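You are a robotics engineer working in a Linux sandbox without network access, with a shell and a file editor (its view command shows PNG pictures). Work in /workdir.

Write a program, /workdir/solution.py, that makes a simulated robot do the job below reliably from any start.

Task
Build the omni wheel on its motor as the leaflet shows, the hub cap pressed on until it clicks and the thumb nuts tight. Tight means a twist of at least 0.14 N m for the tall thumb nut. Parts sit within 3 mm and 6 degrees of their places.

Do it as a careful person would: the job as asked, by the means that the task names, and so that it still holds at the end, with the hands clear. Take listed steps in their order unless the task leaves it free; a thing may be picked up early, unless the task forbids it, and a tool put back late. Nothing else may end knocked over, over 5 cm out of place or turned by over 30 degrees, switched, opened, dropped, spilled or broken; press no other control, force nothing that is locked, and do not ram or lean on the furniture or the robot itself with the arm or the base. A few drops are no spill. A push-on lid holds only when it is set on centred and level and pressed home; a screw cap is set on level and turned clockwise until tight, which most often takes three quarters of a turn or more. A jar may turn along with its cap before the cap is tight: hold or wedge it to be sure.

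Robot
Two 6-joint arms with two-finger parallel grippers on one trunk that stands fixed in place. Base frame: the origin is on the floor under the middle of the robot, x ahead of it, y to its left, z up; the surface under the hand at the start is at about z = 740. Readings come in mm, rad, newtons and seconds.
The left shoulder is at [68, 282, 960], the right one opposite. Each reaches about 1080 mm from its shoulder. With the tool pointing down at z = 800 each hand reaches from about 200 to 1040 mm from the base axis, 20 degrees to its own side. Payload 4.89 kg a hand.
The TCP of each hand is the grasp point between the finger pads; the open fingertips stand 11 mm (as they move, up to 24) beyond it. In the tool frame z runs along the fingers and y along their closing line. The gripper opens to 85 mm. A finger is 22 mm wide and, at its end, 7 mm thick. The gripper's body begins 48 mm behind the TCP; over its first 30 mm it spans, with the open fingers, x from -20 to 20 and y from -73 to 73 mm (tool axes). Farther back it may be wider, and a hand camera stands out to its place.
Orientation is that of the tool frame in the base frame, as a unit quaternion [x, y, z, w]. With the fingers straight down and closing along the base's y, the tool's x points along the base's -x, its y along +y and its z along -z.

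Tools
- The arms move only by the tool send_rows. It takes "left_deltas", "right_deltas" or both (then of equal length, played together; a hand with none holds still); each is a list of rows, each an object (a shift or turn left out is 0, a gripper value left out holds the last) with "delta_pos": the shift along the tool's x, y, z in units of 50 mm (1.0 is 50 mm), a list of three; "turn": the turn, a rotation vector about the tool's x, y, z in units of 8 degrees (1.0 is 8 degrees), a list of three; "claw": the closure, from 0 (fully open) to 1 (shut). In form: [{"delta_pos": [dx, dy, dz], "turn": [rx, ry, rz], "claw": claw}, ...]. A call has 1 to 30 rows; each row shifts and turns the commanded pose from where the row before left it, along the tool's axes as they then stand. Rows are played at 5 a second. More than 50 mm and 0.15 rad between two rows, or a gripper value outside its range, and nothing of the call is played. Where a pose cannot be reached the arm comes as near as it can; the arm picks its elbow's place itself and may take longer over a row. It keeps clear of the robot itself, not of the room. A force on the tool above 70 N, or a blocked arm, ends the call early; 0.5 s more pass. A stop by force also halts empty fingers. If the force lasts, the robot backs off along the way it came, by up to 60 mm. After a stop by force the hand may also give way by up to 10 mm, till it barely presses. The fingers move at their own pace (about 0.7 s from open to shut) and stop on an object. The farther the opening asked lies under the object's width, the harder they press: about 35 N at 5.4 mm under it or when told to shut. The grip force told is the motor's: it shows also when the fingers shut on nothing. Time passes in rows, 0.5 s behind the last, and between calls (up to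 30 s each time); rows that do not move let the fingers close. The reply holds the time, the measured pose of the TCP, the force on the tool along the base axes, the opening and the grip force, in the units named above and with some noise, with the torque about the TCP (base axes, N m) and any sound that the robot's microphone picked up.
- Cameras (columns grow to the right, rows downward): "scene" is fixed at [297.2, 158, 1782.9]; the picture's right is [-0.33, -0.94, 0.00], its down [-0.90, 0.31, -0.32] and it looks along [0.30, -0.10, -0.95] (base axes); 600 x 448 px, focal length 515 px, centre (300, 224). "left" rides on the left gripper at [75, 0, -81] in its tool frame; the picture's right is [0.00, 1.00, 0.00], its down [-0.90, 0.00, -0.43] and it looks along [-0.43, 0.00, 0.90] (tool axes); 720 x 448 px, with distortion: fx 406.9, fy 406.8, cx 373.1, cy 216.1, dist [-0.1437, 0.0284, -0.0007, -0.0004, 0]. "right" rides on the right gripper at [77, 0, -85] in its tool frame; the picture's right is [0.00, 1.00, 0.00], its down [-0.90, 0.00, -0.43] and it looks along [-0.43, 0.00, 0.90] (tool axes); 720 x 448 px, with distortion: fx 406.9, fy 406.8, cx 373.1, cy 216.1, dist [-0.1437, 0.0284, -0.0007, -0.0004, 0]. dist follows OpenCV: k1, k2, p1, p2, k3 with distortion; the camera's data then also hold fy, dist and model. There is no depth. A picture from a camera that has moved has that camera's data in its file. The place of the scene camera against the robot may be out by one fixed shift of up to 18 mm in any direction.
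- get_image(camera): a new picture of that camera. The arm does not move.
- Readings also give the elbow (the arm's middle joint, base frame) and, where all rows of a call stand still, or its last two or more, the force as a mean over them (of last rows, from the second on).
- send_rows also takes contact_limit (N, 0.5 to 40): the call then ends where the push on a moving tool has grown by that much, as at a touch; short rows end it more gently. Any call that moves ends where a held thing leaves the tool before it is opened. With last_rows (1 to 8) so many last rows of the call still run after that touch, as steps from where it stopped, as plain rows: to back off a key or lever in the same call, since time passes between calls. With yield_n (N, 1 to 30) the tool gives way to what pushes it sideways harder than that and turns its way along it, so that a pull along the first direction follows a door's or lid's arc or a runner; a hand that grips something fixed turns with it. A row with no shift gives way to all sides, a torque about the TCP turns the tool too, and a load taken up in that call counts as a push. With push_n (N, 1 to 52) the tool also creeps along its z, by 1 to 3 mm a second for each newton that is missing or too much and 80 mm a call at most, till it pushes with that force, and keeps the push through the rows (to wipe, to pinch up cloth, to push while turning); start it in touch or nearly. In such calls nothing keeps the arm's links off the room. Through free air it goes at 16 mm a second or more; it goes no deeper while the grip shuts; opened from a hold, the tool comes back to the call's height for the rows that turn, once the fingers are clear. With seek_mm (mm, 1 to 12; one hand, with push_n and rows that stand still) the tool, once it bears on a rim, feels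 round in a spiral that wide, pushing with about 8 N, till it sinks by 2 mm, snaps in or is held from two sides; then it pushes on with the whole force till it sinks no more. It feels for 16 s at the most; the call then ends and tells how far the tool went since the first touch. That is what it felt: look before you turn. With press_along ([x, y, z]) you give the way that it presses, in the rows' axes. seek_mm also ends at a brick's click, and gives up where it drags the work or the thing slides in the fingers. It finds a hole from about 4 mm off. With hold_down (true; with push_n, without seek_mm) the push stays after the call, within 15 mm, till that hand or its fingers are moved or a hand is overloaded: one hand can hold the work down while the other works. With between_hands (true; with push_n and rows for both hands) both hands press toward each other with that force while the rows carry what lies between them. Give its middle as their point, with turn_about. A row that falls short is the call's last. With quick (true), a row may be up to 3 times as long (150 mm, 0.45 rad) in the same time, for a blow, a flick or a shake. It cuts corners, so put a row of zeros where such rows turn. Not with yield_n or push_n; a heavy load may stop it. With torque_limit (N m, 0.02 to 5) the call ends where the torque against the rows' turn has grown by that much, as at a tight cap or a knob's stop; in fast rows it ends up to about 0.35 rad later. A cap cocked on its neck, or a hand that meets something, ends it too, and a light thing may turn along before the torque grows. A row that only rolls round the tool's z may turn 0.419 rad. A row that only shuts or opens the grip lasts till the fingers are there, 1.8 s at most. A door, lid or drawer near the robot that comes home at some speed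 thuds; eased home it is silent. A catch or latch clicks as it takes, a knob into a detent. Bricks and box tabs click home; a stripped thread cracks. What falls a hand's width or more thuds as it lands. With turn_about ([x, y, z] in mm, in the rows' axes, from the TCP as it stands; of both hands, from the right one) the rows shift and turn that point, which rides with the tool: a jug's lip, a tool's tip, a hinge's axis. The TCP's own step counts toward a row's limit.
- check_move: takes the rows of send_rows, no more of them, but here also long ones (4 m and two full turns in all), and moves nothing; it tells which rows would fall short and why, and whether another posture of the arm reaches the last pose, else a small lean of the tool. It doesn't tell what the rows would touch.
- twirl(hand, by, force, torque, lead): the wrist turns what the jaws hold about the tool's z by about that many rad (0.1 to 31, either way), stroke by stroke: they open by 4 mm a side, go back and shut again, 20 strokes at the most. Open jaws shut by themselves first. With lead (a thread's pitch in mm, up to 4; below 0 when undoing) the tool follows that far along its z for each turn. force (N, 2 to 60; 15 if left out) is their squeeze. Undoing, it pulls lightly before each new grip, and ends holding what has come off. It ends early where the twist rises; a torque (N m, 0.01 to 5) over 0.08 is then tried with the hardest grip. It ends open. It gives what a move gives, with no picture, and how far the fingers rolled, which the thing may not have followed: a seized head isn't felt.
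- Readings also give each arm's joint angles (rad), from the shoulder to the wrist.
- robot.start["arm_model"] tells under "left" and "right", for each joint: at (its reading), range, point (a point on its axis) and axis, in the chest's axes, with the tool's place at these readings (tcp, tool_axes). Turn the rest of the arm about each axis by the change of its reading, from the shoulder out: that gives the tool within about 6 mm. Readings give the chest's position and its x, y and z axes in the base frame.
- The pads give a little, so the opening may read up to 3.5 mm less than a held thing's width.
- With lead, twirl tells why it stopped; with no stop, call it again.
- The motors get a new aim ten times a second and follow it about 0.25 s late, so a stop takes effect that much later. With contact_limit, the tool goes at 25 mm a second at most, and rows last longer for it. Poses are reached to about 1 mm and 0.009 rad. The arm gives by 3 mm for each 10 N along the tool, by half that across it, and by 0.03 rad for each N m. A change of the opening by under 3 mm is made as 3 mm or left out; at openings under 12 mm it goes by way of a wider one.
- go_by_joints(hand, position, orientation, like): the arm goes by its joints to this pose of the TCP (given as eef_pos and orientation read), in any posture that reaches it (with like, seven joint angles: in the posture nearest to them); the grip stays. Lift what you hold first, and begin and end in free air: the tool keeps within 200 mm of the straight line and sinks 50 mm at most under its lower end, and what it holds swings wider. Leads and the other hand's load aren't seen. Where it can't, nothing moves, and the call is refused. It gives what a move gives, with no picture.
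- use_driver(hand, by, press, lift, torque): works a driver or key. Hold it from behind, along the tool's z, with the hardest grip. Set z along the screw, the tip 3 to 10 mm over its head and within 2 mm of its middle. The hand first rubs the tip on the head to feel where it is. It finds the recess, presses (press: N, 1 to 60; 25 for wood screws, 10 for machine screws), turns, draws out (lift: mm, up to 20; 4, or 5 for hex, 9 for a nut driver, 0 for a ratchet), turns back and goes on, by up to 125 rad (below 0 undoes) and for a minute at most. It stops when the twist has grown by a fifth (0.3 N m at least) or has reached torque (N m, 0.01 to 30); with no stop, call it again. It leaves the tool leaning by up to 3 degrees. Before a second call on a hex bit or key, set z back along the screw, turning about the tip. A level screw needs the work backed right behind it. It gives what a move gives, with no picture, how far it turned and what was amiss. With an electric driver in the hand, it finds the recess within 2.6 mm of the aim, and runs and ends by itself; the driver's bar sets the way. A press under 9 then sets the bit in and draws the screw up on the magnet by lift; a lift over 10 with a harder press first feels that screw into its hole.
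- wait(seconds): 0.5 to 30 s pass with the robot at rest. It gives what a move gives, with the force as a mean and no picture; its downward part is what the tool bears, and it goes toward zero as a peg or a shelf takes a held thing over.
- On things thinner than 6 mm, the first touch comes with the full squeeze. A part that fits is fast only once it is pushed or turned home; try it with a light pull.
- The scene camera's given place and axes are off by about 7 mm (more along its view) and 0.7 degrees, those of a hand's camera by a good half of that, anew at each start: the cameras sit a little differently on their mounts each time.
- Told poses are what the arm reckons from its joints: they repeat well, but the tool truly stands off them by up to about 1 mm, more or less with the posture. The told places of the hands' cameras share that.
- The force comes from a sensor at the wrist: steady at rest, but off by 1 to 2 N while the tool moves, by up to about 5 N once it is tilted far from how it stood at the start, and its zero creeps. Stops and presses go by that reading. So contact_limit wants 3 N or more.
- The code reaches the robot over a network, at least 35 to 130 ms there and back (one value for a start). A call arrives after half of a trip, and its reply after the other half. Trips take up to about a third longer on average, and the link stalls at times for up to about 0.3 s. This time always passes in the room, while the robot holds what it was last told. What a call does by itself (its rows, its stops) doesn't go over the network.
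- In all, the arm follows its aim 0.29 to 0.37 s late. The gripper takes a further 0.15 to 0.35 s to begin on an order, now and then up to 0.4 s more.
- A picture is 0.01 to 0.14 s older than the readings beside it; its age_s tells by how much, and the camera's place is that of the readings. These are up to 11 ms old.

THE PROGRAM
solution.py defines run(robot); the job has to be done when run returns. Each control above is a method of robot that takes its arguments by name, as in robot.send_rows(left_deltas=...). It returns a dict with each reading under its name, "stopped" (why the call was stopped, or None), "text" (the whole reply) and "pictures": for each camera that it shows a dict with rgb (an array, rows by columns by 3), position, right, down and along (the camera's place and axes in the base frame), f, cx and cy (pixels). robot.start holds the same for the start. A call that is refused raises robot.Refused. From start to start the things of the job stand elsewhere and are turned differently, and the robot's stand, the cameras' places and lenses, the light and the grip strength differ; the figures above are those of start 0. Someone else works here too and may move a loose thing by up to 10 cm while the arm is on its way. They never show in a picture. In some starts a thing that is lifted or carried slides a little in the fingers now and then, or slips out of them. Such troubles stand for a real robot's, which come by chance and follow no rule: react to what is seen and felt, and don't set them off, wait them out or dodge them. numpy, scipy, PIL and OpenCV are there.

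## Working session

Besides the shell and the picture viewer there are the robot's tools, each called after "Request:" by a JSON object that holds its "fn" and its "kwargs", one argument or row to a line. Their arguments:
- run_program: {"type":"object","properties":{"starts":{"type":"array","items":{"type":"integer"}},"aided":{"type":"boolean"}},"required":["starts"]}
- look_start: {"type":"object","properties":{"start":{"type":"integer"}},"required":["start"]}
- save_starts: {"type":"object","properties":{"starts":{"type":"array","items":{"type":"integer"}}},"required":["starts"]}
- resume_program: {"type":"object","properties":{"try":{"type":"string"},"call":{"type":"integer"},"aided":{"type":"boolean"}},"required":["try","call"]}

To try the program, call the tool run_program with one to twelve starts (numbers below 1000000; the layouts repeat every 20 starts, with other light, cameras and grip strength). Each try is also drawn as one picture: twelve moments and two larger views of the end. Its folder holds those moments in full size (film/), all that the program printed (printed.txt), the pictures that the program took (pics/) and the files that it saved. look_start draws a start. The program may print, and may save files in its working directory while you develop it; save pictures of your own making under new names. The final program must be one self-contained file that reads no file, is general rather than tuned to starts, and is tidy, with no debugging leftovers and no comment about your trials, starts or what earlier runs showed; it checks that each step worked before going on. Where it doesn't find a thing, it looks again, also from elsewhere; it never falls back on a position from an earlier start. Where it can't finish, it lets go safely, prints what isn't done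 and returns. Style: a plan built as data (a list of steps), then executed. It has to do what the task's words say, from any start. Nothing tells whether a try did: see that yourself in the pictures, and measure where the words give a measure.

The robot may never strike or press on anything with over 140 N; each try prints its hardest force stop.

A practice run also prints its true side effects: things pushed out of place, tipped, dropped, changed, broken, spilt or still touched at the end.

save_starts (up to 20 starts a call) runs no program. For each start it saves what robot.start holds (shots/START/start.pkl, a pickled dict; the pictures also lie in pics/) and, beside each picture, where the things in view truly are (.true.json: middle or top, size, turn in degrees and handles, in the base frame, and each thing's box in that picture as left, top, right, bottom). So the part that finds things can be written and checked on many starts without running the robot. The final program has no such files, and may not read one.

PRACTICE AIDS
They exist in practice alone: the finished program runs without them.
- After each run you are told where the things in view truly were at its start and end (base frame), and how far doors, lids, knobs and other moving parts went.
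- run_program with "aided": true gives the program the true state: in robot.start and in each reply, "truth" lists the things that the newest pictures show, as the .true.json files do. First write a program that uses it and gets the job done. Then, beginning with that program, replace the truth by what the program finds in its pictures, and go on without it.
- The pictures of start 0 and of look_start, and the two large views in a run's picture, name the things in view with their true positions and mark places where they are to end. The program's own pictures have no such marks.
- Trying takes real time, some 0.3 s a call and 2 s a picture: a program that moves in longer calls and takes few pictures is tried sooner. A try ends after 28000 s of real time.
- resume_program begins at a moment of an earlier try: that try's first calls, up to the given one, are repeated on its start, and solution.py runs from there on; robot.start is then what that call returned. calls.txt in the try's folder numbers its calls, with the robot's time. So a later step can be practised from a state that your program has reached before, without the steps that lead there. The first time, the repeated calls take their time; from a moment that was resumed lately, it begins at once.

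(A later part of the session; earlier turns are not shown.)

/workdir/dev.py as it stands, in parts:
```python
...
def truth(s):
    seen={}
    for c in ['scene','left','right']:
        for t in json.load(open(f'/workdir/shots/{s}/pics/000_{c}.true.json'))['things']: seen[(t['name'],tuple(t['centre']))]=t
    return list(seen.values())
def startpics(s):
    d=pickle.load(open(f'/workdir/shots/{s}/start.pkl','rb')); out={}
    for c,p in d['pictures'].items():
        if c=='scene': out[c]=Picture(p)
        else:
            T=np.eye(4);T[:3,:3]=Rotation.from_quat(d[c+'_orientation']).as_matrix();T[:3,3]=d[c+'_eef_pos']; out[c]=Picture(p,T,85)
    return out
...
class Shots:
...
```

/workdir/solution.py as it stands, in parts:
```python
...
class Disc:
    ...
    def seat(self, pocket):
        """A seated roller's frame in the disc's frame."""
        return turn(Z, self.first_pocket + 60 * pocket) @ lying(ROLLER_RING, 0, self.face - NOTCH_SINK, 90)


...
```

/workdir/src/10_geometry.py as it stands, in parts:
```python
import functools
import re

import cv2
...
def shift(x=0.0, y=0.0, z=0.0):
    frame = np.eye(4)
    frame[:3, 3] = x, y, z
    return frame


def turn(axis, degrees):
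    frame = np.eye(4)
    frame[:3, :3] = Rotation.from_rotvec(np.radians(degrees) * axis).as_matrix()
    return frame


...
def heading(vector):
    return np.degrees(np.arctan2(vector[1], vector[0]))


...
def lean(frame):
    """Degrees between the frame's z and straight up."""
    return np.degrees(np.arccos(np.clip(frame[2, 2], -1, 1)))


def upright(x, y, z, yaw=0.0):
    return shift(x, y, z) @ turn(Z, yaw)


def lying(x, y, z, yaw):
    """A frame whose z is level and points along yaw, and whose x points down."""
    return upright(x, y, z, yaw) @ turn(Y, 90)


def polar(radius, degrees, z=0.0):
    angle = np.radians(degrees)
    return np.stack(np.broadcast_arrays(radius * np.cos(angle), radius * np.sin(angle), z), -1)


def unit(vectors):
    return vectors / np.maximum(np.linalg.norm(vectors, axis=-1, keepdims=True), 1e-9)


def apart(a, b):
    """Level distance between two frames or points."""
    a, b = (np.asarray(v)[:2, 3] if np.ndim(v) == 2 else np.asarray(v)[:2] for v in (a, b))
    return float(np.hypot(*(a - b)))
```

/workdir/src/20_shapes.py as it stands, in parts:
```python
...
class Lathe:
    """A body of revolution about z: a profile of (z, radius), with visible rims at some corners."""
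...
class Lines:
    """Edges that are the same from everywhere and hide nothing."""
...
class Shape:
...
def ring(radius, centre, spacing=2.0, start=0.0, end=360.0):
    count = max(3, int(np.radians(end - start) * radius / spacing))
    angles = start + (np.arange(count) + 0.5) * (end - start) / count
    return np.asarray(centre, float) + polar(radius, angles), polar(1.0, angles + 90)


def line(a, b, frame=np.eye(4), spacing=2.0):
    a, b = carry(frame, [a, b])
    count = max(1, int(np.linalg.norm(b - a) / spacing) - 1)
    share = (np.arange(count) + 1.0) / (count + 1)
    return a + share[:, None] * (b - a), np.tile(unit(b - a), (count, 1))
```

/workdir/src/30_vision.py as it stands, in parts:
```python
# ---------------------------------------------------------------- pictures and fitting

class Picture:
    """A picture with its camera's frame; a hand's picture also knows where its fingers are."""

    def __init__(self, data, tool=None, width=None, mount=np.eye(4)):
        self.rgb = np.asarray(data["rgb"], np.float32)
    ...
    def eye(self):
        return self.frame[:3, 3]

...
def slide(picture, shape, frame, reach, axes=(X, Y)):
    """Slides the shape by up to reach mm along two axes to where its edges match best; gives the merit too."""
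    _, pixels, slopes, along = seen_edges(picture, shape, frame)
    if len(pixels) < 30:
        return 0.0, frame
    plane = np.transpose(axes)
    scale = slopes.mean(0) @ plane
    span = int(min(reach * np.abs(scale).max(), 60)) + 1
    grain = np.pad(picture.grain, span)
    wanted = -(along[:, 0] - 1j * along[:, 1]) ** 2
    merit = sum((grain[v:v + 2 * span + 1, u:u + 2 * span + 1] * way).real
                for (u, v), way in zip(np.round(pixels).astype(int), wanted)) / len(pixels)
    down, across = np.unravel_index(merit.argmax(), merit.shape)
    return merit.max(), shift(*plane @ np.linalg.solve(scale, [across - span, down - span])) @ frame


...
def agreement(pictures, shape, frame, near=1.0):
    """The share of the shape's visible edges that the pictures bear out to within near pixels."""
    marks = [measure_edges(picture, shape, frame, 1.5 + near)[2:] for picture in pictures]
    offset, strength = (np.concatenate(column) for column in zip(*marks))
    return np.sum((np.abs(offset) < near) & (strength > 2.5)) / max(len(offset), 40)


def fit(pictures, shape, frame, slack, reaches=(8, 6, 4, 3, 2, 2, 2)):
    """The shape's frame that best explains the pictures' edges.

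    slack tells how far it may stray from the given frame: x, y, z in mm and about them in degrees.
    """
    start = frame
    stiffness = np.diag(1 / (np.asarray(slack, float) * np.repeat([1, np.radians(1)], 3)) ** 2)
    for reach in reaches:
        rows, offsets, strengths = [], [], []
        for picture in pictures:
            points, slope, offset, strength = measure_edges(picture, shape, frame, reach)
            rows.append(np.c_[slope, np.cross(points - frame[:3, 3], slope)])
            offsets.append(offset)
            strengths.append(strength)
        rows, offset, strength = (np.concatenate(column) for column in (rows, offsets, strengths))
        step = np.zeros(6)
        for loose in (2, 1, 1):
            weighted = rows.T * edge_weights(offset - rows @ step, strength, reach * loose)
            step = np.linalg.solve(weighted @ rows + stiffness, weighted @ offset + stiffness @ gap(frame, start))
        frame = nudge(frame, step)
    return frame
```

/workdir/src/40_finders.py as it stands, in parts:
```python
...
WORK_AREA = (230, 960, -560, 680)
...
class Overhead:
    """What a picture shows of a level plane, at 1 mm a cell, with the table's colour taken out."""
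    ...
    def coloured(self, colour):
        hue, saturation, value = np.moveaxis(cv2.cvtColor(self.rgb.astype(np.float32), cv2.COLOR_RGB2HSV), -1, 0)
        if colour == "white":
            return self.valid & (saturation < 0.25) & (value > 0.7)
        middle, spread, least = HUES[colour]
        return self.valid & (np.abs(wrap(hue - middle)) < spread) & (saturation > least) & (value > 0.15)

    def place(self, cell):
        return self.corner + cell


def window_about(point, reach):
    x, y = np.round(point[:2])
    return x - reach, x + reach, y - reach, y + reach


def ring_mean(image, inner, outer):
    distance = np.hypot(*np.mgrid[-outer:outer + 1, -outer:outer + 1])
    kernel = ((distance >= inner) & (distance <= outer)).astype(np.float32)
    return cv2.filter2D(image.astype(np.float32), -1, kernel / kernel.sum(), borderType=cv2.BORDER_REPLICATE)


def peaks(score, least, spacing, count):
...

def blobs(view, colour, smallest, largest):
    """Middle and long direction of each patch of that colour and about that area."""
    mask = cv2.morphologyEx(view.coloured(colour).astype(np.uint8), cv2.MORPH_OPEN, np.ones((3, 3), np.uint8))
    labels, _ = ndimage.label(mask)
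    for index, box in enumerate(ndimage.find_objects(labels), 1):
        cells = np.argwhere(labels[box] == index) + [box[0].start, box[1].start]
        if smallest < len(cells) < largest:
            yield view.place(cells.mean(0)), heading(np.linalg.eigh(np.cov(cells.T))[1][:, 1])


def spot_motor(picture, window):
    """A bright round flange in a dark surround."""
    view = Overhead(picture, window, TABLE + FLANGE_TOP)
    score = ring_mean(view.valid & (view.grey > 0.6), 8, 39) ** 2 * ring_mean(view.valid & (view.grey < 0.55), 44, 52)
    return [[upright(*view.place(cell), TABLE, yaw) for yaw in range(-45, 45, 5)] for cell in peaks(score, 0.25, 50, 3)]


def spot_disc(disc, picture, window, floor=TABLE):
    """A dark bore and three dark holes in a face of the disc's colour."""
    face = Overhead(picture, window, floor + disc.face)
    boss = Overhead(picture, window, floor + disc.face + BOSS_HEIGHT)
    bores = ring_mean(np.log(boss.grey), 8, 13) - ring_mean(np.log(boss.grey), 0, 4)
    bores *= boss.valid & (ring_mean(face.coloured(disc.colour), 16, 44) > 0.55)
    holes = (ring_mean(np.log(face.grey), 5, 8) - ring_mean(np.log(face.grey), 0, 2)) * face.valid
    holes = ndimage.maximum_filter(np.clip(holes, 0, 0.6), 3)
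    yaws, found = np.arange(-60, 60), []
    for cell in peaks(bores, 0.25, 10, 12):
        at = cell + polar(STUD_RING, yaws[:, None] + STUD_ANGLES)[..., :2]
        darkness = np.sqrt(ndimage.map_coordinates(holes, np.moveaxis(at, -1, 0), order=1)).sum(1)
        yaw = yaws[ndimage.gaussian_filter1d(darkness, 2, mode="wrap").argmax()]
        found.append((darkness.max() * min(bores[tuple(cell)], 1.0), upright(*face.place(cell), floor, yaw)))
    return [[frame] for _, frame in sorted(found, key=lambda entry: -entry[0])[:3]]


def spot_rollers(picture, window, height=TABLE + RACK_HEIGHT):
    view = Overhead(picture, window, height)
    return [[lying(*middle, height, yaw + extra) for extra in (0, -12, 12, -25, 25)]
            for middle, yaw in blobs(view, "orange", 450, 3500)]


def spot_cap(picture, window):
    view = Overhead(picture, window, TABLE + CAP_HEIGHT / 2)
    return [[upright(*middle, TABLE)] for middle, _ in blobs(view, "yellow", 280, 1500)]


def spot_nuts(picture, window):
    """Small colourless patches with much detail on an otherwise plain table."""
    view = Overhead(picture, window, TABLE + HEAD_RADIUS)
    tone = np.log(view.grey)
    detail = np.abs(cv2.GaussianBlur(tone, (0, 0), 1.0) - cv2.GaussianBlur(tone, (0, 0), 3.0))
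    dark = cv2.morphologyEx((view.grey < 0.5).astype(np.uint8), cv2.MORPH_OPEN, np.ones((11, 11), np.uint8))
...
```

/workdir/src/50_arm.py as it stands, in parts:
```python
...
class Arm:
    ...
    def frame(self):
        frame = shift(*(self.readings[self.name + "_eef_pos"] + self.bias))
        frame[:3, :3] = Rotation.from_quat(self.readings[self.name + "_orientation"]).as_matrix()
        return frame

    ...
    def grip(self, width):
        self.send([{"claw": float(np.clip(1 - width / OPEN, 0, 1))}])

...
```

View /workdir/tmp/a.png

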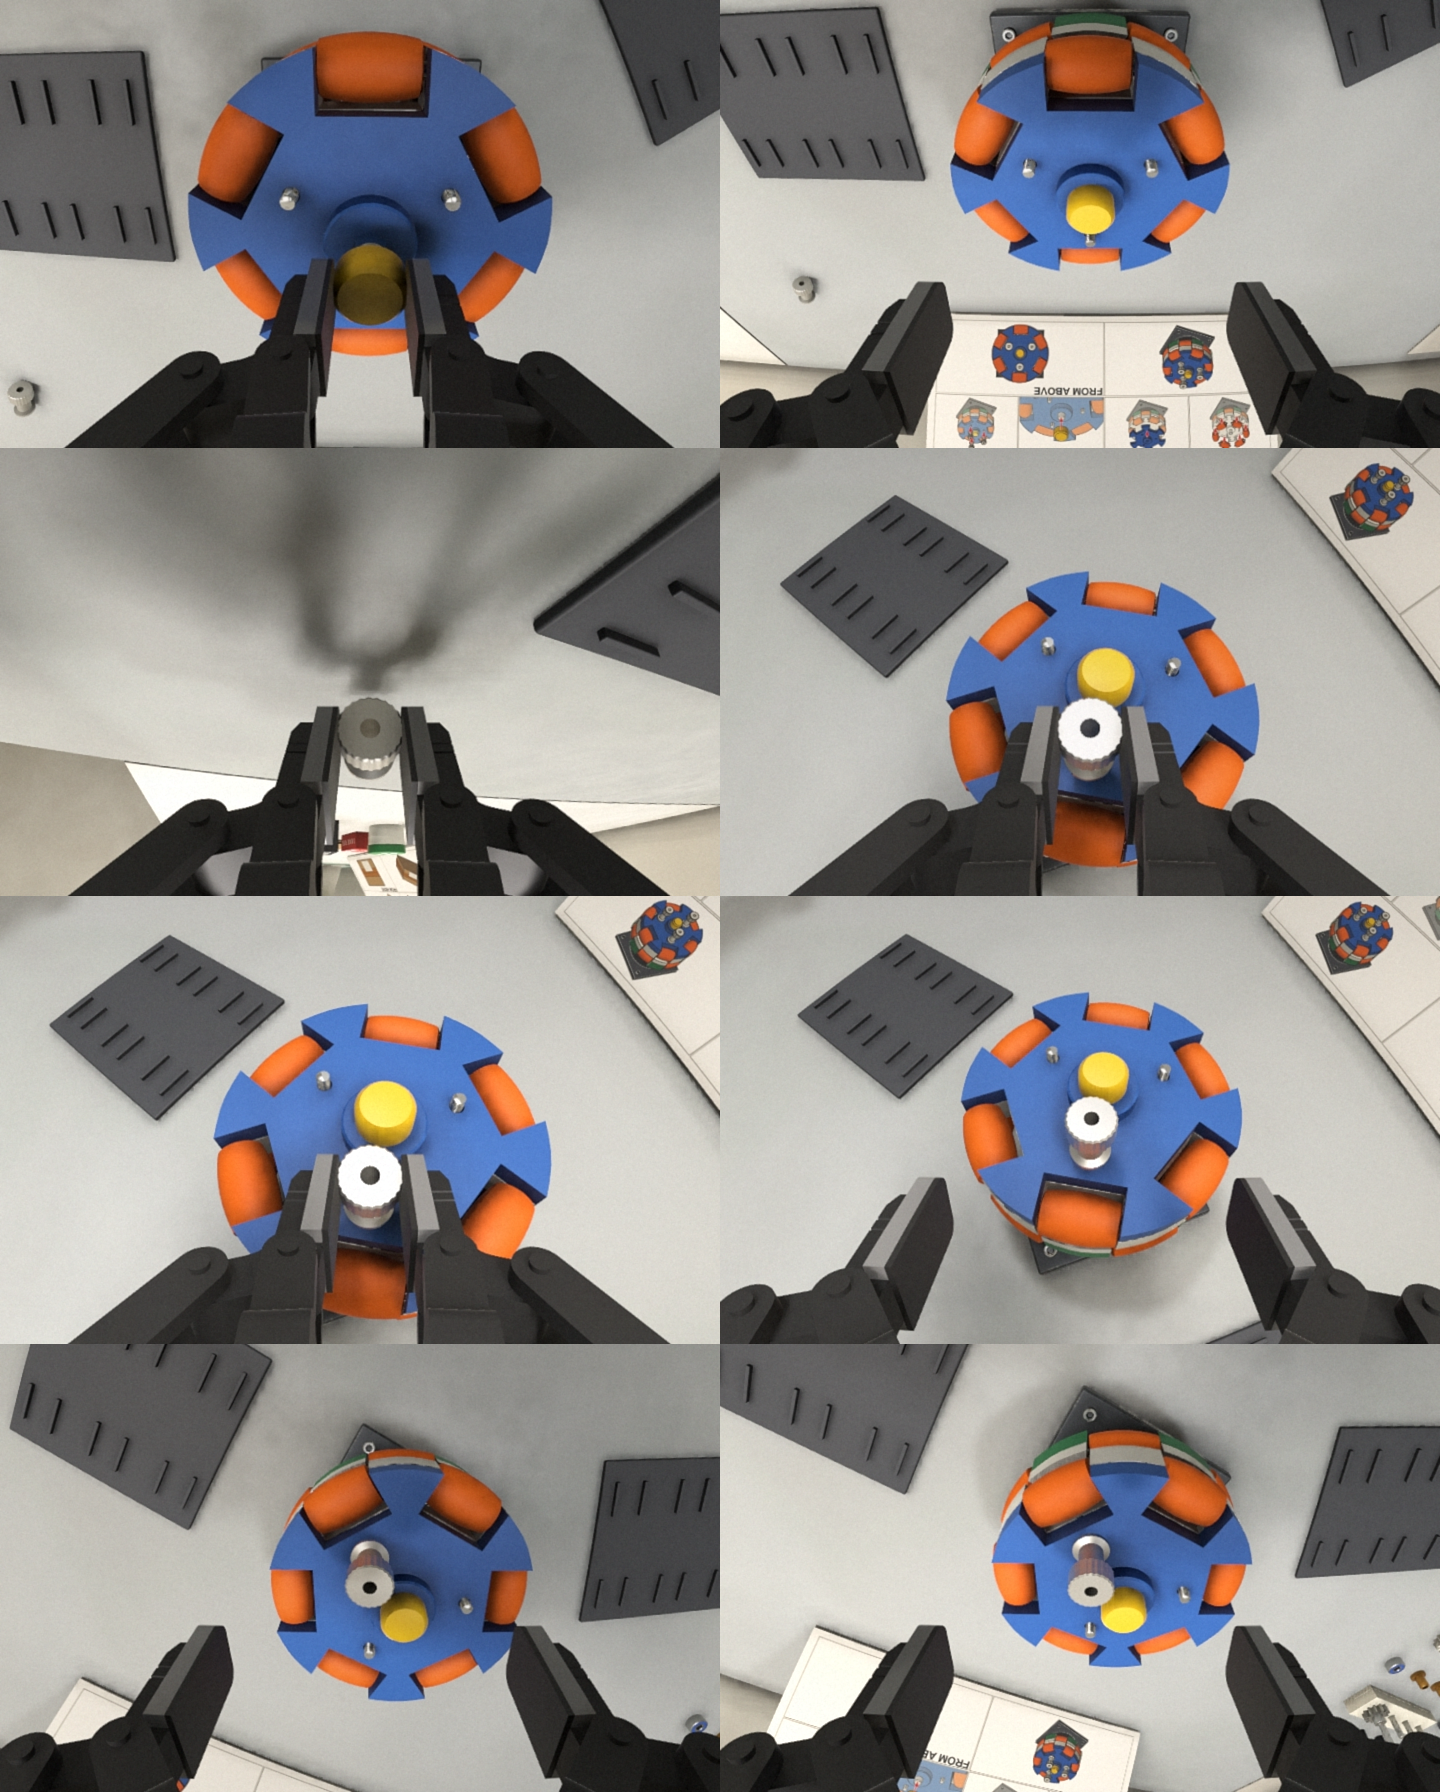

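```bash
cd /workdir && cat > tmp/s2.py <<'E'
exec(open('dev.py').read())
for s in range(20):
    d=pickle.load(open(f'shots/{s}/start.pkl','rb'))
    T=truth(s)
    p=startpics(s)['scene']
    m=spot_motor(p,WORK_AREA)[0][0][:2,3]
    rs=[t for t in T if 'roller' in t['name']]
    near=sorted(rs,key=lambda t:apart(t['centre'],m))[:2]
    print(s,d['chest position'],np.abs(np.array(d['chest axes'])-np.eye(3)).max(),d['arm_model']['right']['point'][0],m,len(rs),[(round(apart(t['centre'],m)),round(heading(np.array(t['centre'][:2])-m)),t.get('turn',t.get('turn_deg'))) for t in near], sorted(set(t['name'] for t in T)-{'wheel roller','wheel disc','hub cap'}))
print(rs[0])
E
python3 tmp/s2.py; ls runs/012_start0/pics
```

```text
0 [-0.0, -0.1, 960.0] 0.0 [60.0, -420.0, 0.0] [605.  33.] 12 [(157, -104, None), (161, -74, None)] []
1 [-0.1, 0.0, 959.8] 0.0 [60.0, -420.0, 0.0] [551. 129.] 12 [(146, -72, None), (151, -105, None)] []
2 [0.1, 0.0, 960.0] 0.0 [60.0, -420.0, 0.0] [561.  85.] 12 [(144, 116, None), (153, -77, None)] []
3 [-0.0, -0.2, 960.1] 0.0004 [60.0, -420.0, 0.0] [563. 136.] 12 [(114, -93, None), (153, -60, None)] []
4 [-0.1, -0.1, 960.0] 0.0 [60.0, -420.0, 0.0] [717.  56.] 12 [(154, -96, None), (161, -127, None)] []
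5 [0.1, 0.0, 959.8] 0.0 [60.0, -420.0, 0.0] [607.  49.] 12 [(166, 115, None), (173, -105, None)] []
6 [-0.2, -0.1, 960.1] 0.0 [60.0, -420.0, 0.0] [671.  87.] 12 [(158, -77, None), (163, -107, None)] []
7 [-0.0, -0.0, 960.1] 0.0 [60.0, -420.0, 0.0] [607.  32.] 12 [(97, -98, None), (140, -134, None)] []
8 [-0.2, -0.1, 959.9] 0.0 [60.0, -420.0, 0.0] [553.  13.] 12 [(148, 111, None), (158, 143, None)] []
9 [0.1, -0.0, 959.8] 0.0 [60.0, -420.0, 0.0] [623.  44.] 12 [(127, -82, None), (137, -119, None)] []
10 [0.1, 0.0, 959.8] 0.0004 [60.0, -420.0, 0.0] [ 489. -424.] 12 [(345, 77, None), (387, 83, None)] []
11 [-0.2, 0.2, 960.0] 0.0 [60.0, -420.0, 0.0] [622. -16.] 12 [(165, 107, None), (171, -83, None)] []
12 [0.0, -0.0, 960.0] 0.0 [60.0, -420.0, 0.0] [612. 164.] 12 [(139, 100, None), (163, 131, None)] []
13 [-0.0, -0.0, 959.8] 0.0 [60.0, -420.0, 0.0] [626.  40.] 12 [(140, 119, None), (140, -78, None)] []
14 [0.0, 0.1, 959.9] 0.0004 [60.0, -420.0, 0.0] [713. 527.] 12 [(213, -114, None), (261, -106, None)] []
15 [0.1, -0.0, 960.0] 0.0 [60.0, -420.0, 0.0] [ 511. -383.] 12 [(294, 84, None), (297, 68, None)] []
16 [0.0, -0.1, 960.1] 0.0004 [60.0, -420.0, 0.0] [603.  51.] 12 [(139, 95, None), (143, -106, None)] []
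17 [0.1, -0.0, 960.1] 0.0 [60.0, -420.0, 0.0] [665.  82.] 12 [(143, 126, None), (170, -93, None)] []
18 [-0.2, 0.1, 959.9] 0.0 [60.0, -420.0, 0.0] [543.  93.] 12 [(111, -104, None), (121, 113, None)] []
19 [0.0, -0.1, 960.0] 0.0 [60.0, -420.0, 0.0] [ 556. -106.] 12 [(58, 76, None), (111, 28, None)] []
{'name': 'wheel roller', 'centre': [500.0, 468.0, 758.0], 'size': [26.0, 26.0, 52.0], 'yaw': 77.0, 'tilt': 90, 'foot_top_z': [745.0, 770.0]}
000_left.json
000_left.png
000_right.json
000_right.png
000_scene.json
000_scene.png
006_right.json
006_right.png
011_right.json
011_right.png
016_right.json
016_right.png
020_right.json
020_right.png
```

```bash
cd /workdir && cp -r src src_old1 && python3 - <<'E'
import re
def sub(path,a,b,count=1):
    s=open(path).read()
    assert a in s,(path,a)
    open(path,'w').write(s.replace(a,b,count))
sub('src/10_geometry.py','import functools\nimport re\n','''"""Builds the omni wheel on its motor.

Parts are found by fitting their known edges to the pictures of the hands' cameras. Each is carried
low to its seat, looked at in the fingers, lowered by touch and looked at again. PLAN, at the end,
lists the steps. Lengths are in mm and angles in degrees; a frame is a 4 x 4 matrix.
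"""

import collections
import functools
import itertools
import re
''')
sub('src/10_geometry.py','''def upright(''','''def standing(frame):
    """Whether the frame's z is more upright, or upside down, than level."""
    return abs(frame[2, 2]) > 0.7


def raised(frame, rise):
    return shift(z=rise) @ frame


def upright(''')
sub('src/10_geometry.py','''def apart(''','''def angle_between(a, b):
    return np.degrees(np.arccos(np.clip(unit(a) @ unit(b), -1, 1)))


def apart(''')
sub('src/10_geometry.py','''    return np.degrees(np.arccos(np.clip(frame[2, 2], -1, 1)))''','''    return angle_between(frame[:3, 2], Z)''')
sub('src/30_vision.py','''def fit(pictures, shape, frame, slack, reaches=(8, 6, 4, 3, 2, 2, 2)):''','''def fit(pictures, shape, frame, slack, reaches=(8, 6, 4, 3, 2, 2, 2), axes=np.eye(3)):''')
sub('src/30_vision.py','''    slack tells how far it may stray from the given frame: x, y, z in mm and about them in degrees.''','''    slack tells how far it may stray from the given frame: along the axes and then about them.''')
sub('src/30_vision.py','''    stiffness = np.diag(1 / (np.asarray(slack, float) * np.repeat([1, np.radians(1)], 3)) ** 2)''','''    springs = np.kron(np.eye(2), axes) / (np.asarray(slack, float) * np.repeat([1, np.radians(1)], 3))
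    stiffness = springs @ springs.T''')
sub('src/30_vision.py','''    return merit.max(), shift(*plane @ np.linalg.solve(scale, [across - span, down - span])) @ frame''','''    step = np.linalg.lstsq(scale, [across - span, down - span], rcond=0.1)[0]
    return merit.max(), shift(*plane @ step) @ frame''')
E
cat > src/25_parts.py <<'E'
TABLE = 740.0
PLATE_TOP, FLANGE_TOP, STUD_TOP, SHAFT_TOP = 9.0, 45.5, 109.8, 119.8
STUD_RING, STUD_ANGLES = 35.0, (0, 120, 240)
RIM, POCKET_FLOOR, POCKET_HALF = 73.4, 47.55, 19.95
ROLLER_RING, NOTCH_HALF, NOTCH_END, NOTCH_SINK = 62.0, 3.3, 26.6, 3.5
HOLE_RADIUS, BORE_RADIUS, BOSS_RADIUS, BOSS_HEIGHT = 3.28, 6.23, 18.0, 9.05
ROLLER_RADIUS, ROLLER_HALF, AXLE_RADIUS, RACK_HEIGHT = 13.05, 18.8, 2.7, 17.8
CAP_RADIUS, CAP_HALF, CAP_DEPTH = 11.9, 6.6, 7.5
NUT_HALF, HEAD_RADIUS, HEAD_HALF, FOOT_RADIUS, NUT_LEAD_IN = 15.75, 10.65, 5.25, 9.5, 2.3


def disc_shape(face, first_pocket, notched):
    """A disc's top outline, holes and boss; its x axis points at a stud hole."""
    pieces = [ring(HOLE_RADIUS, polar(STUD_RING, angle, face), 1.0) for angle in STUD_ANGLES]
    pieces.append(ring(BORE_RADIUS, (face + BOSS_HEIGHT) * Z, 1.2))
    mouth = np.degrees(np.arcsin(POCKET_HALF / RIM))
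    wall = [(POCKET_FLOOR, POCKET_HALF), (np.sqrt(RIM ** 2 - POCKET_HALF ** 2), POCKET_HALF)]
    if notched:
        near, far = ROLLER_RING - NOTCH_HALF, ROLLER_RING + NOTCH_HALF
        wall[1:1] = [(near, POCKET_HALF), (near, NOTCH_END), (far, NOTCH_END), (far, POCKET_HALF)]
    for angle in first_pocket + 60 * np.arange(6):
        pocket = upright(0, 0, face, angle)
        pieces.append(ring(RIM, face * Z, 2.5, angle + mouth + 1, angle + 59 - mouth))
        pieces.append(line((POCKET_FLOOR, -POCKET_HALF, 0), (POCKET_FLOOR, POCKET_HALF, 0), pocket, 2.5))
        pieces += [line((a[0], side * a[1], 0), (b[0], side * b[1], 0), pocket)
                   for a, b in zip(wall, wall[1:]) for side in (-1, 1)]
    return Shape(Lathe([(face, BOSS_RADIUS), (face + BOSS_HEIGHT, BOSS_RADIUS)], [], sides=False), Lines(*pieces))


SHAFT = Lathe([(FLANGE_TOP, 5.95), (SHAFT_TOP - 1.5, 5.95), (SHAFT_TOP, 5.0)], [2])
STUDS = Shape(*[Lathe([(FLANGE_TOP, 2.85), (STUD_TOP, 2.85)], [1], polar(STUD_RING, angle))
                for angle in STUD_ANGLES], screens=[SHAFT])
MOTOR = Shape(Lines(*[line((62, -58, PLATE_TOP), (62, 58, PLATE_TOP), turn(Z, 90 * side), 3) for side in range(4)]),
              Lines(*[ring(3.8, polar(50 * np.sqrt(2), 45 + 90 * side, 15.5), 1.2) for side in range(4)]),
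              Lathe([(10, 44), (38, 44), (38.01, 41.7), (FLANGE_TOP, 41.7)], [3], sides=False), SHAFT)

ROLLER_SHAPE = Shape(Lathe([(ROLLER_HALF * t, ROLLER_RADIUS - 2.5 * t * t) for t in np.linspace(-1, 1, 9)],
                           [0, 8], spacing=1.2))
CAP_SHAPE = Shape(Lathe([(-CAP_HALF, CAP_RADIUS), (CAP_HALF - 2, CAP_RADIUS), (CAP_HALF, 10.0)], [0, 2], spacing=1.2))
NUT_SHAPE = Shape(Lathe([(-NUT_HALF, FOOT_RADIUS), (2.6 - NUT_HALF, FOOT_RADIUS), (2.61 - NUT_HALF, 6.35),
                         (NUT_HALF - 2 * HEAD_HALF - 0.01, 6.35), (NUT_HALF - 2 * HEAD_HALF, HEAD_RADIUS),
                         (NUT_HALF, HEAD_RADIUS)], [0, 1, 4, 5], spacing=1.2),
                  Lines(ring(3.1, NUT_HALF * Z, 1.2), ring(3.1, -NUT_HALF * Z, 1.2)))


E
python3 - <<'E'
s=open('/workdir/src/40_finders.py').read()
a=s.index('def blobs('); b=s.index('def spot_motor(')
s=s[:a]+s[b:]
a=s.index('def spot_motor(')
s=s[:a]+'''def spot_motor(picture, window):
    """A bright round flange in a dark surround."""
    view = Overhead(picture, window, TABLE + FLANGE_TOP)
    bright, dark = view.valid & (view.grey > 0.6), view.valid & (view.grey < 0.55)
    score = ring_mean(bright, 8, 39) ** 2 * ring_mean(dark, 44, 52)
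    return [upright(*view.place(cell), TABLE) for cell in peaks(score, 0.25, 50, 3)]


def spot_disc(colour, thickness, picture, window, floor):
    """A dark bore and three dark holes in a face of that colour."""
    face = Overhead(picture, window, floor + thickness)
    boss = Overhead(picture, window, floor + thickness + BOSS_HEIGHT)
    bores = ring_mean(np.log(boss.grey), 8, 13) - ring_mean(np.log(boss.grey), 0, 4)
    bores *= boss.valid & (ring_mean(face.coloured(colour), 16, 44) > 0.55)
    holes = (ring_mean(np.log(face.grey), 5, 8) - ring_mean(np.log(face.grey), 0, 2)) * face.valid
    holes = ndimage.maximum_filter(np.clip(holes, 0, 0.6), 3)
    yaws, found = np.arange(-60, 60), []
    for cell in peaks(bores, 0.25, 10, 12):
        at = cell + polar(STUD_RING, yaws[:, None] + STUD_ANGLES)[..., :2]
        darkness = np.sqrt(ndimage.map_coordinates(holes, np.moveaxis(at, -1, 0), order=1)).sum(1)
        yaw = yaws[ndimage.gaussian_filter1d(darkness, 2, mode="wrap").argmax()]
        found.append((darkness.max() * min(bores[tuple(cell)], 1.0), upright(*face.place(cell), floor, yaw)))
    return [frame for _, frame in sorted(found, key=lambda entry: -entry[0])[:2]]


def spot_patches(colour, radius, picture, window, floor):
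    """Patches of that colour that are as large as a thing of that radius."""
    view = Overhead(picture, window, floor + radius)
    score = cv2.GaussianBlur(view.coloured(colour).astype(np.float32), (0, 0), 0.65 * radius)
    return [upright(*view.place(cell), floor) for cell in peaks(score, 0.5, int(1.4 * radius), 20)]


def spot_metal(picture, window, floor):
    """Small colourless patches with much detail in a plain surround."""
    view = Overhead(picture, window, floor + HEAD_RADIUS)
    tone = np.log(view.grey)
    detail = np.abs(cv2.GaussianBlur(tone, (0, 0), 1.0) - cv2.GaussianBlur(tone, (0, 0), 3.0))
    dark = cv2.morphologyEx((view.grey < 0.5).astype(np.uint8), cv2.MORPH_OPEN, np.ones((11, 11), np.uint8))
    gaudy = ndimage.binary_opening(np.ptp(view.rgb, axis=-1) > 0.3 * view.rgb.max(-1), iterations=2)
    plain = ~ndimage.binary_dilation(dark | gaudy | ~view.valid, iterations=7)
    detail = np.minimum(detail, 0.08) * plain
    score = ring_mean(detail, 0, 15) - 1.5 * ring_mean(detail, 24, 34)
    cells = peaks(score * (ring_mean(plain, 0, 10) > 0.7), 0.012, 22, 10)
    return [upright(*view.place(cell), floor) for cell in cells]


'''
open('/workdir/src/40_finders.py','w').write(s)
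E
cat > src/45_kinds.py <<'E'
# ---------------------------------------------------------------- the kinds of part and their seats

# The fingers hold width, come down at opening, and reach beyond a point at z = at on the part's axis.
# They shut on a round stretch of 2 * half in length or, with ends, on the two ends of the part.
Grip = collections.namedtuple("Grip", "width opening at half beyond ends")


class Kind:
    """A kind of loose part, with its axis along z.

    size is its radius and its lowest and highest z. rests are the ways in which it can rest on a
    floor, the usual one first. twins turn it so that it looks the same. It is seated with its first grip.
    """

    def __init__(self, name, shape, spot, size, rests, twins, grips):
        self.name, self.shape, self.spot, self.size = name, shape, spot, size
        self.rests, self.twins, self.grips = rests, twins, grips
        self.round = len(twins) > len(STUD_ANGLES)
        radius, low, high = size
        self.hull = np.concatenate([polar(radius, np.arange(0, 360, 20), z) for z in (low, high)])


class Disc(Kind):
    def __init__(self, colour, face, level, first_pocket, notched):
        super().__init__(colour + " disc", disc_shape(face, first_pocket, notched),
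                         functools.partial(spot_disc, colour, face), (RIM, 0, face + BOSS_HEIGHT),
                         [np.eye(4)], [turn(Z, angle) for angle in STUD_ANGLES],
                         [Grip(2 * BOSS_RADIUS, 50, face + BOSS_HEIGHT / 2, BOSS_HEIGHT / 2, 3.5, False)])
        self.face = face
        self.seat = Seat(self, shift(z=level), None, SHAFT_TOP - level, (-1.5, 1.5), 11)
        self.pockets = [Seat(ROLLER, turn(Z, first_pocket + 60 * n) @ lying(ROLLER_RING, 0, face - NOTCH_SINK, 90),
                             self, 14, (-3, 3), 2) for n in range(6 if notched else 0)]


class Seat:
    """Where a part belongs: a frame on the disc that bears it, or on the motor.

    The part meets its seat entry mm above that frame, counts as seated within the heights of play,
    and may be put there by a hand that leans by up to lean degrees.
    """

    def __init__(self, kind, frame, disc, entry, play, lean):
        self.kind, self.frame, self.disc, self.entry, self.play, self.lean = kind, frame, disc, entry, play, lean


SPINS = [turn(Z, angle) for angle in range(0, 360, 15)]
FLIP = turn(X, 180)

ROLLER = Kind("roller", ROLLER_SHAPE, functools.partial(spot_patches, "orange", ROLLER_RADIUS),
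              (ROLLER_RADIUS, -ROLLER_HALF, ROLLER_HALF),
              [lying(0, 0, RACK_HEIGHT, 0), lying(0, 0, ROLLER_RADIUS, 0)],
              SPINS + [FLIP @ spin for spin in SPINS],
              [Grip(2 * ROLLER_HALF, 46, 0, ROLLER_HALF, -AXLE_RADIUS - 0.4, True),
               Grip(2 * ROLLER_RADIUS, 38, 0, ROLLER_HALF, 5, False)])
CAP = Kind("hub cap", CAP_SHAPE, functools.partial(spot_patches, "yellow", CAP_RADIUS - 1),
           (CAP_RADIUS, -CAP_HALF, CAP_HALF),
           [shift(z=CAP_HALF), lying(0, 0, CAP_RADIUS, 0), shift(z=CAP_HALF) @ FLIP], SPINS,
           [Grip(2 * CAP_RADIUS, 38, 0, CAP_HALF, 4.1, False)])
NUT = Kind("thumb nut", NUT_SHAPE, spot_metal, (HEAD_RADIUS, -NUT_HALF, NUT_HALF),
           [lying(0, 0, 10.0, 0) @ turn(Y, -2.7), shift(z=NUT_HALF), shift(z=NUT_HALF) @ FLIP], SPINS,
           [Grip(2 * HEAD_RADIUS, 34, NUT_HALF - HEAD_HALF, HEAD_HALF, 6, False),
            Grip(2 * NUT_HALF, 42, 0, NUT_HALF, 5, True)])

GREEN = Disc("green", 17.1, 45.9, 30, True)
WHITE = Disc("white", 27.2, 63.3, 0, True)
BLUE = Disc("blue", 11.8, 90.5, 0, False)

CAP_SEAT = Seat(CAP, shift(z=SHAFT_TOP - CAP_DEPTH + CAP_HALF), None, CAP_DEPTH, (-1.5, 3.5), 66)
NUT_SEATS = [Seat(NUT, shift(*polar(STUD_RING, angle, STUD_TOP - NUT_LEAD_IN + NUT_HALF)), None,
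                  NUT_LEAD_IN, (-8, 1.3), 66) for angle in STUD_ANGLES]
TIGHT_NUT_TOP = BLUE.seat.frame[2, 3] + BLUE.face + 2 * NUT_HALF


def recognise(picture, kind, window, floors=(TABLE,), least=0.6):
    """The frames of the parts of that kind that the picture shows in the window, the surest first."""
    attitudes = [turn(Z, yaw) @ rest for rest in kind.rests
                 for yaw in ([0] if standing(rest) else range(0, 180 if kind is ROLLER else 360, 12))]
    found = []
    for floor in floors:
        for spot in kind.spot(picture, window, floor):
            guesses = [slide(picture, kind.shape, spot @ attitude, 12) for attitude in attitudes]
            guesses = [guess for _, guess in sorted(guesses, key=lambda entry: -entry[0])[:4]]
            if floor == TABLE:
                frames = [fit([picture], kind.shape, guess, (3, 3, 0.3, 1, 1, 8), (3, 2, 2, 2)) for guess in guesses]
            else:
                frames = []
            if len(floors) > 1:
                frames += [fit([picture], kind.shape, guess, (9, 9, 9, 12, 12, 12), WIDE) for guess in guesses]
            found.append(max(frames, key=lambda frame: slide(picture, kind.shape, frame, 0)[0]))
    shares = [agreement([picture], kind.shape, frame) for frame in found]
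    chosen = []
    for index in np.argsort(shares)[::-1]:
        if shares[index] > least and all(off_sight(picture, found[index], other) > 8 for other in chosen):
            chosen.append(found[index])
    return chosen


E
cat >> src/30_vision.py <<'E'
def off_sight(picture, frame, other):
    """How far one frame lies beside the line of sight to the other."""
    return np.linalg.norm(np.cross(frame[:3, 3] - other[:3, 3], unit(other[:3, 3] - picture.eye)))


E
python3 - <<'E'
p='/workdir/src/30_vision.py'
s=open(p).read()
s=s.replace('''# ---------------------------------------------------------------- pictures and fitting

''','''# ---------------------------------------------------------------- pictures and fitting

WIDE = (12, 10, 8, 6, 4, 3, 2, 2, 2)


''')
open(p,'w').write(s)
E
mv src/50_arm.py src/60_cell.py src/70_skills.py tmp/
cat > tmp/s3.py <<'E'
exec(open('dev.py').read())
# overview leads
for s in range(1,11):
    p=Shots(f'011_start{s}')[0]; T=truth(s)
    out=[]
    for kind,name in ((GREEN,'wheel disc'),(WHITE,'wheel disc'),(BLUE,'wheel disc'),(ROLLER,'wheel roller'),(CAP,'hub cap')):
        L=kind.spot(p,WORK_AREA,TABLE)
        tt=[t['centre'] for t in T if t['name']==name]
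        d=[min([apart(l,c) for c in tt]+[999]) for l in L]
        out.append((kind.name,len(L),[round(x) for x in d if x>25 ],round(max([x for x in d if x<=25]+[0]))))
    print(s,out)
S=Shots('008')
for i,kind in ((11,GREEN),(15,ROLLER),(18,ROLLER),(21,ROLLER),(30,ROLLER),(33,WHITE)):
    p=S[i]; c=p.eye+p.frame[:3,2]*200; t0=time.time()
    R=recognise(p,kind,window_about(c,130),least=0.3)
    print(i,round(time.time()-t0,1),[(f[:3,3].round(1),round(heading(f[:3,2 if kind.round else 0]),1),round(agreement([p],kind.shape,f),2)) for f in R])
S=Shots('010')
for i,kind in ((2,NUT),(3,NUT),(4,NUT)):
    p=S[i]; c=p.eye+p.frame[:3,2]*200; t0=time.time()
    R=recognise(p,kind,window_about(c,130),least=0.3)
    print(i,round(time.time()-t0,1),[(f[:3,3].round(1),round(heading(f[:3,2 if kind.round else 0]),1),round(agreement([p],kind.shape,f),2)) for f in R])
E
python3 tmp/s3.py
```

```text
1 [('green disc', 2, [51], 8), ('white disc', 2, [188], 11), ('blue disc', 2, [47], 15), ('roller', 12, [], 18), ('hub cap', 1, [], 17)]
2 [('green disc', 2, [49], 9), ('white disc', 2, [363], 9), ('blue disc', 2, [39], 12), ('roller', 12, [], 13), ('hub cap', 1, [], 10)]
3 [('green disc', 2, [45], 12), ('white disc', 2, [210], 11), ('blue disc', 2, [35], 12), ('roller', 12, [], 12), ('hub cap', 1, [], 4)]
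4 [('green disc', 2, [27, 30], 0), ('white disc', 2, [25, 317], 0), ('blue disc', 2, [], 22), ('roller', 12, [25, 26], 24), ('hub cap', 1, [], 13)]
5 [('green disc', 2, [45], 14), ('white disc', 2, [68], 10), ('blue disc', 2, [26], 8), ('roller', 12, [], 16), ('hub cap', 1, [], 11)]
6 [('green disc', 2, [39], 19), ('white disc', 2, [169], 20), ('blue disc', 2, [35], 21), ('roller', 12, [], 22), ('hub cap', 1, [], 14)]
7 [('green disc', 2, [29], 9), ('white disc', 2, [223], 11), ('blue disc', 2, [45], 15), ('roller', 12, [], 14), ('hub cap', 1, [], 14)]
8 [('green disc', 2, [25, 53], 0), ('white disc', 2, [72], 23), ('blue disc', 2, [], 25), ('roller', 12, [25, 26, 28, 27, 25, 25, 26, 27, 26], 24), ('hub cap', 1, [29], 0)]
9 [('green disc', 2, [33], 22), ('white disc', 2, [191], 20), ('blue disc', 2, [27], 19), ('roller', 12, [], 22), ('hub cap', 1, [], 16)]
10 [('green disc', 2, [43], 10), ('white disc', 2, [70], 8), ('blue disc', 2, [40], 6), ('roller', 12, [], 9), ('hub cap', 1, [], 9)]
11 0.1 [(array([720. , 260.1, 740. ]), np.float64(16.0), np.float64(0.99))]
15 0.5 [(array([521.2, 276.8, 757.9]), np.float64(33.8), np.float64(0.96)), (array([489.3, 323.9, 757.8]), np.float64(34.0), np.float64(0.95)), (array([553. , 229.6, 757.8]), np.float64(34.3), np.float64(0.94)), (array([419.6, 276.8, 757.8]), np.float64(34.5), np.float64(0.87))]
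18 0.3 [(array([419.6, 276.5, 757.8]), np.float64(33.7), np.float64(0.95)), (array([451.5, 229.3, 757.8]), np.float64(34.0), np.float64(0.94)), (array([483.5, 182.1, 757.8]), np.float64(34.2), np.float64(0.9))]
21 0.3 [(array([521.3, 276.4, 757.8]), np.float64(33.8), np.float64(0.97)), (array([553.3, 229.3, 757.8]), np.float64(34.3), np.float64(0.94)), (array([451.6, 229.3, 757.7]), np.float64(34.5), np.float64(0.93))]
30 0.1 [(array([483.6, 182.1, 757.7]), np.float64(34.1), np.float64(0.97))]
33 0.1 [(array([770.6,  60.1, 740.1]), np.float64(40.1), np.float64(1.0))]
2 0.2 [(array([ 841.6, -300.1,  750. ]), np.float64(161.7), np.float64(0.85))]
3 0.4 [(array([ 421.9, -113.7,  749.9]), np.float64(78.8), np.float64(0.9)), (array([ 536.5, -109.7,  750. ]), np.float64(-88.4), np.float64(0.54))]
4 0.2 [(array([ 503.2, -304.4,  749.9]), np.float64(111.9), np.float64(0.85))]
```

```bash
cd /workdir && ls src tmp/*.py && sed -n 1,30p src/10_geometry.py
```

```text
tmp/50_arm.py
tmp/60_cell.py
tmp/70_skills.py
tmp/main_r.py
tmp/s1.py
tmp/s2.py
tmp/s3.py

src:
10_geometry.py
20_shapes.py
25_parts.py
30_vision.py
40_finders.py
45_kinds.py
"""Builds the omni wheel on its motor.

Parts are found by fitting their known edges to the pictures of the hands' cameras. Each is carried
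low to its seat, looked at in the fingers, lowered by touch and looked at again. PLAN, at the end,
lists the steps. Lengths are in mm and angles in degrees; a frame is a 4 x 4 matrix.
"""

import collections
import functools
import itertools
import re

import cv2
import numpy as np
from scipy import ndimage, optimize
from scipy.spatial.transform import Rotation

# ---------------------------------------------------------------- frames

X, Y, Z = np.eye(3)


def shift(x=0.0, y=0.0, z=0.0):
    frame = np.eye(4)
    frame[:3, 3] = x, y, z
    return frame


def turn(axis, degrees):
    frame = np.eye(4)
```

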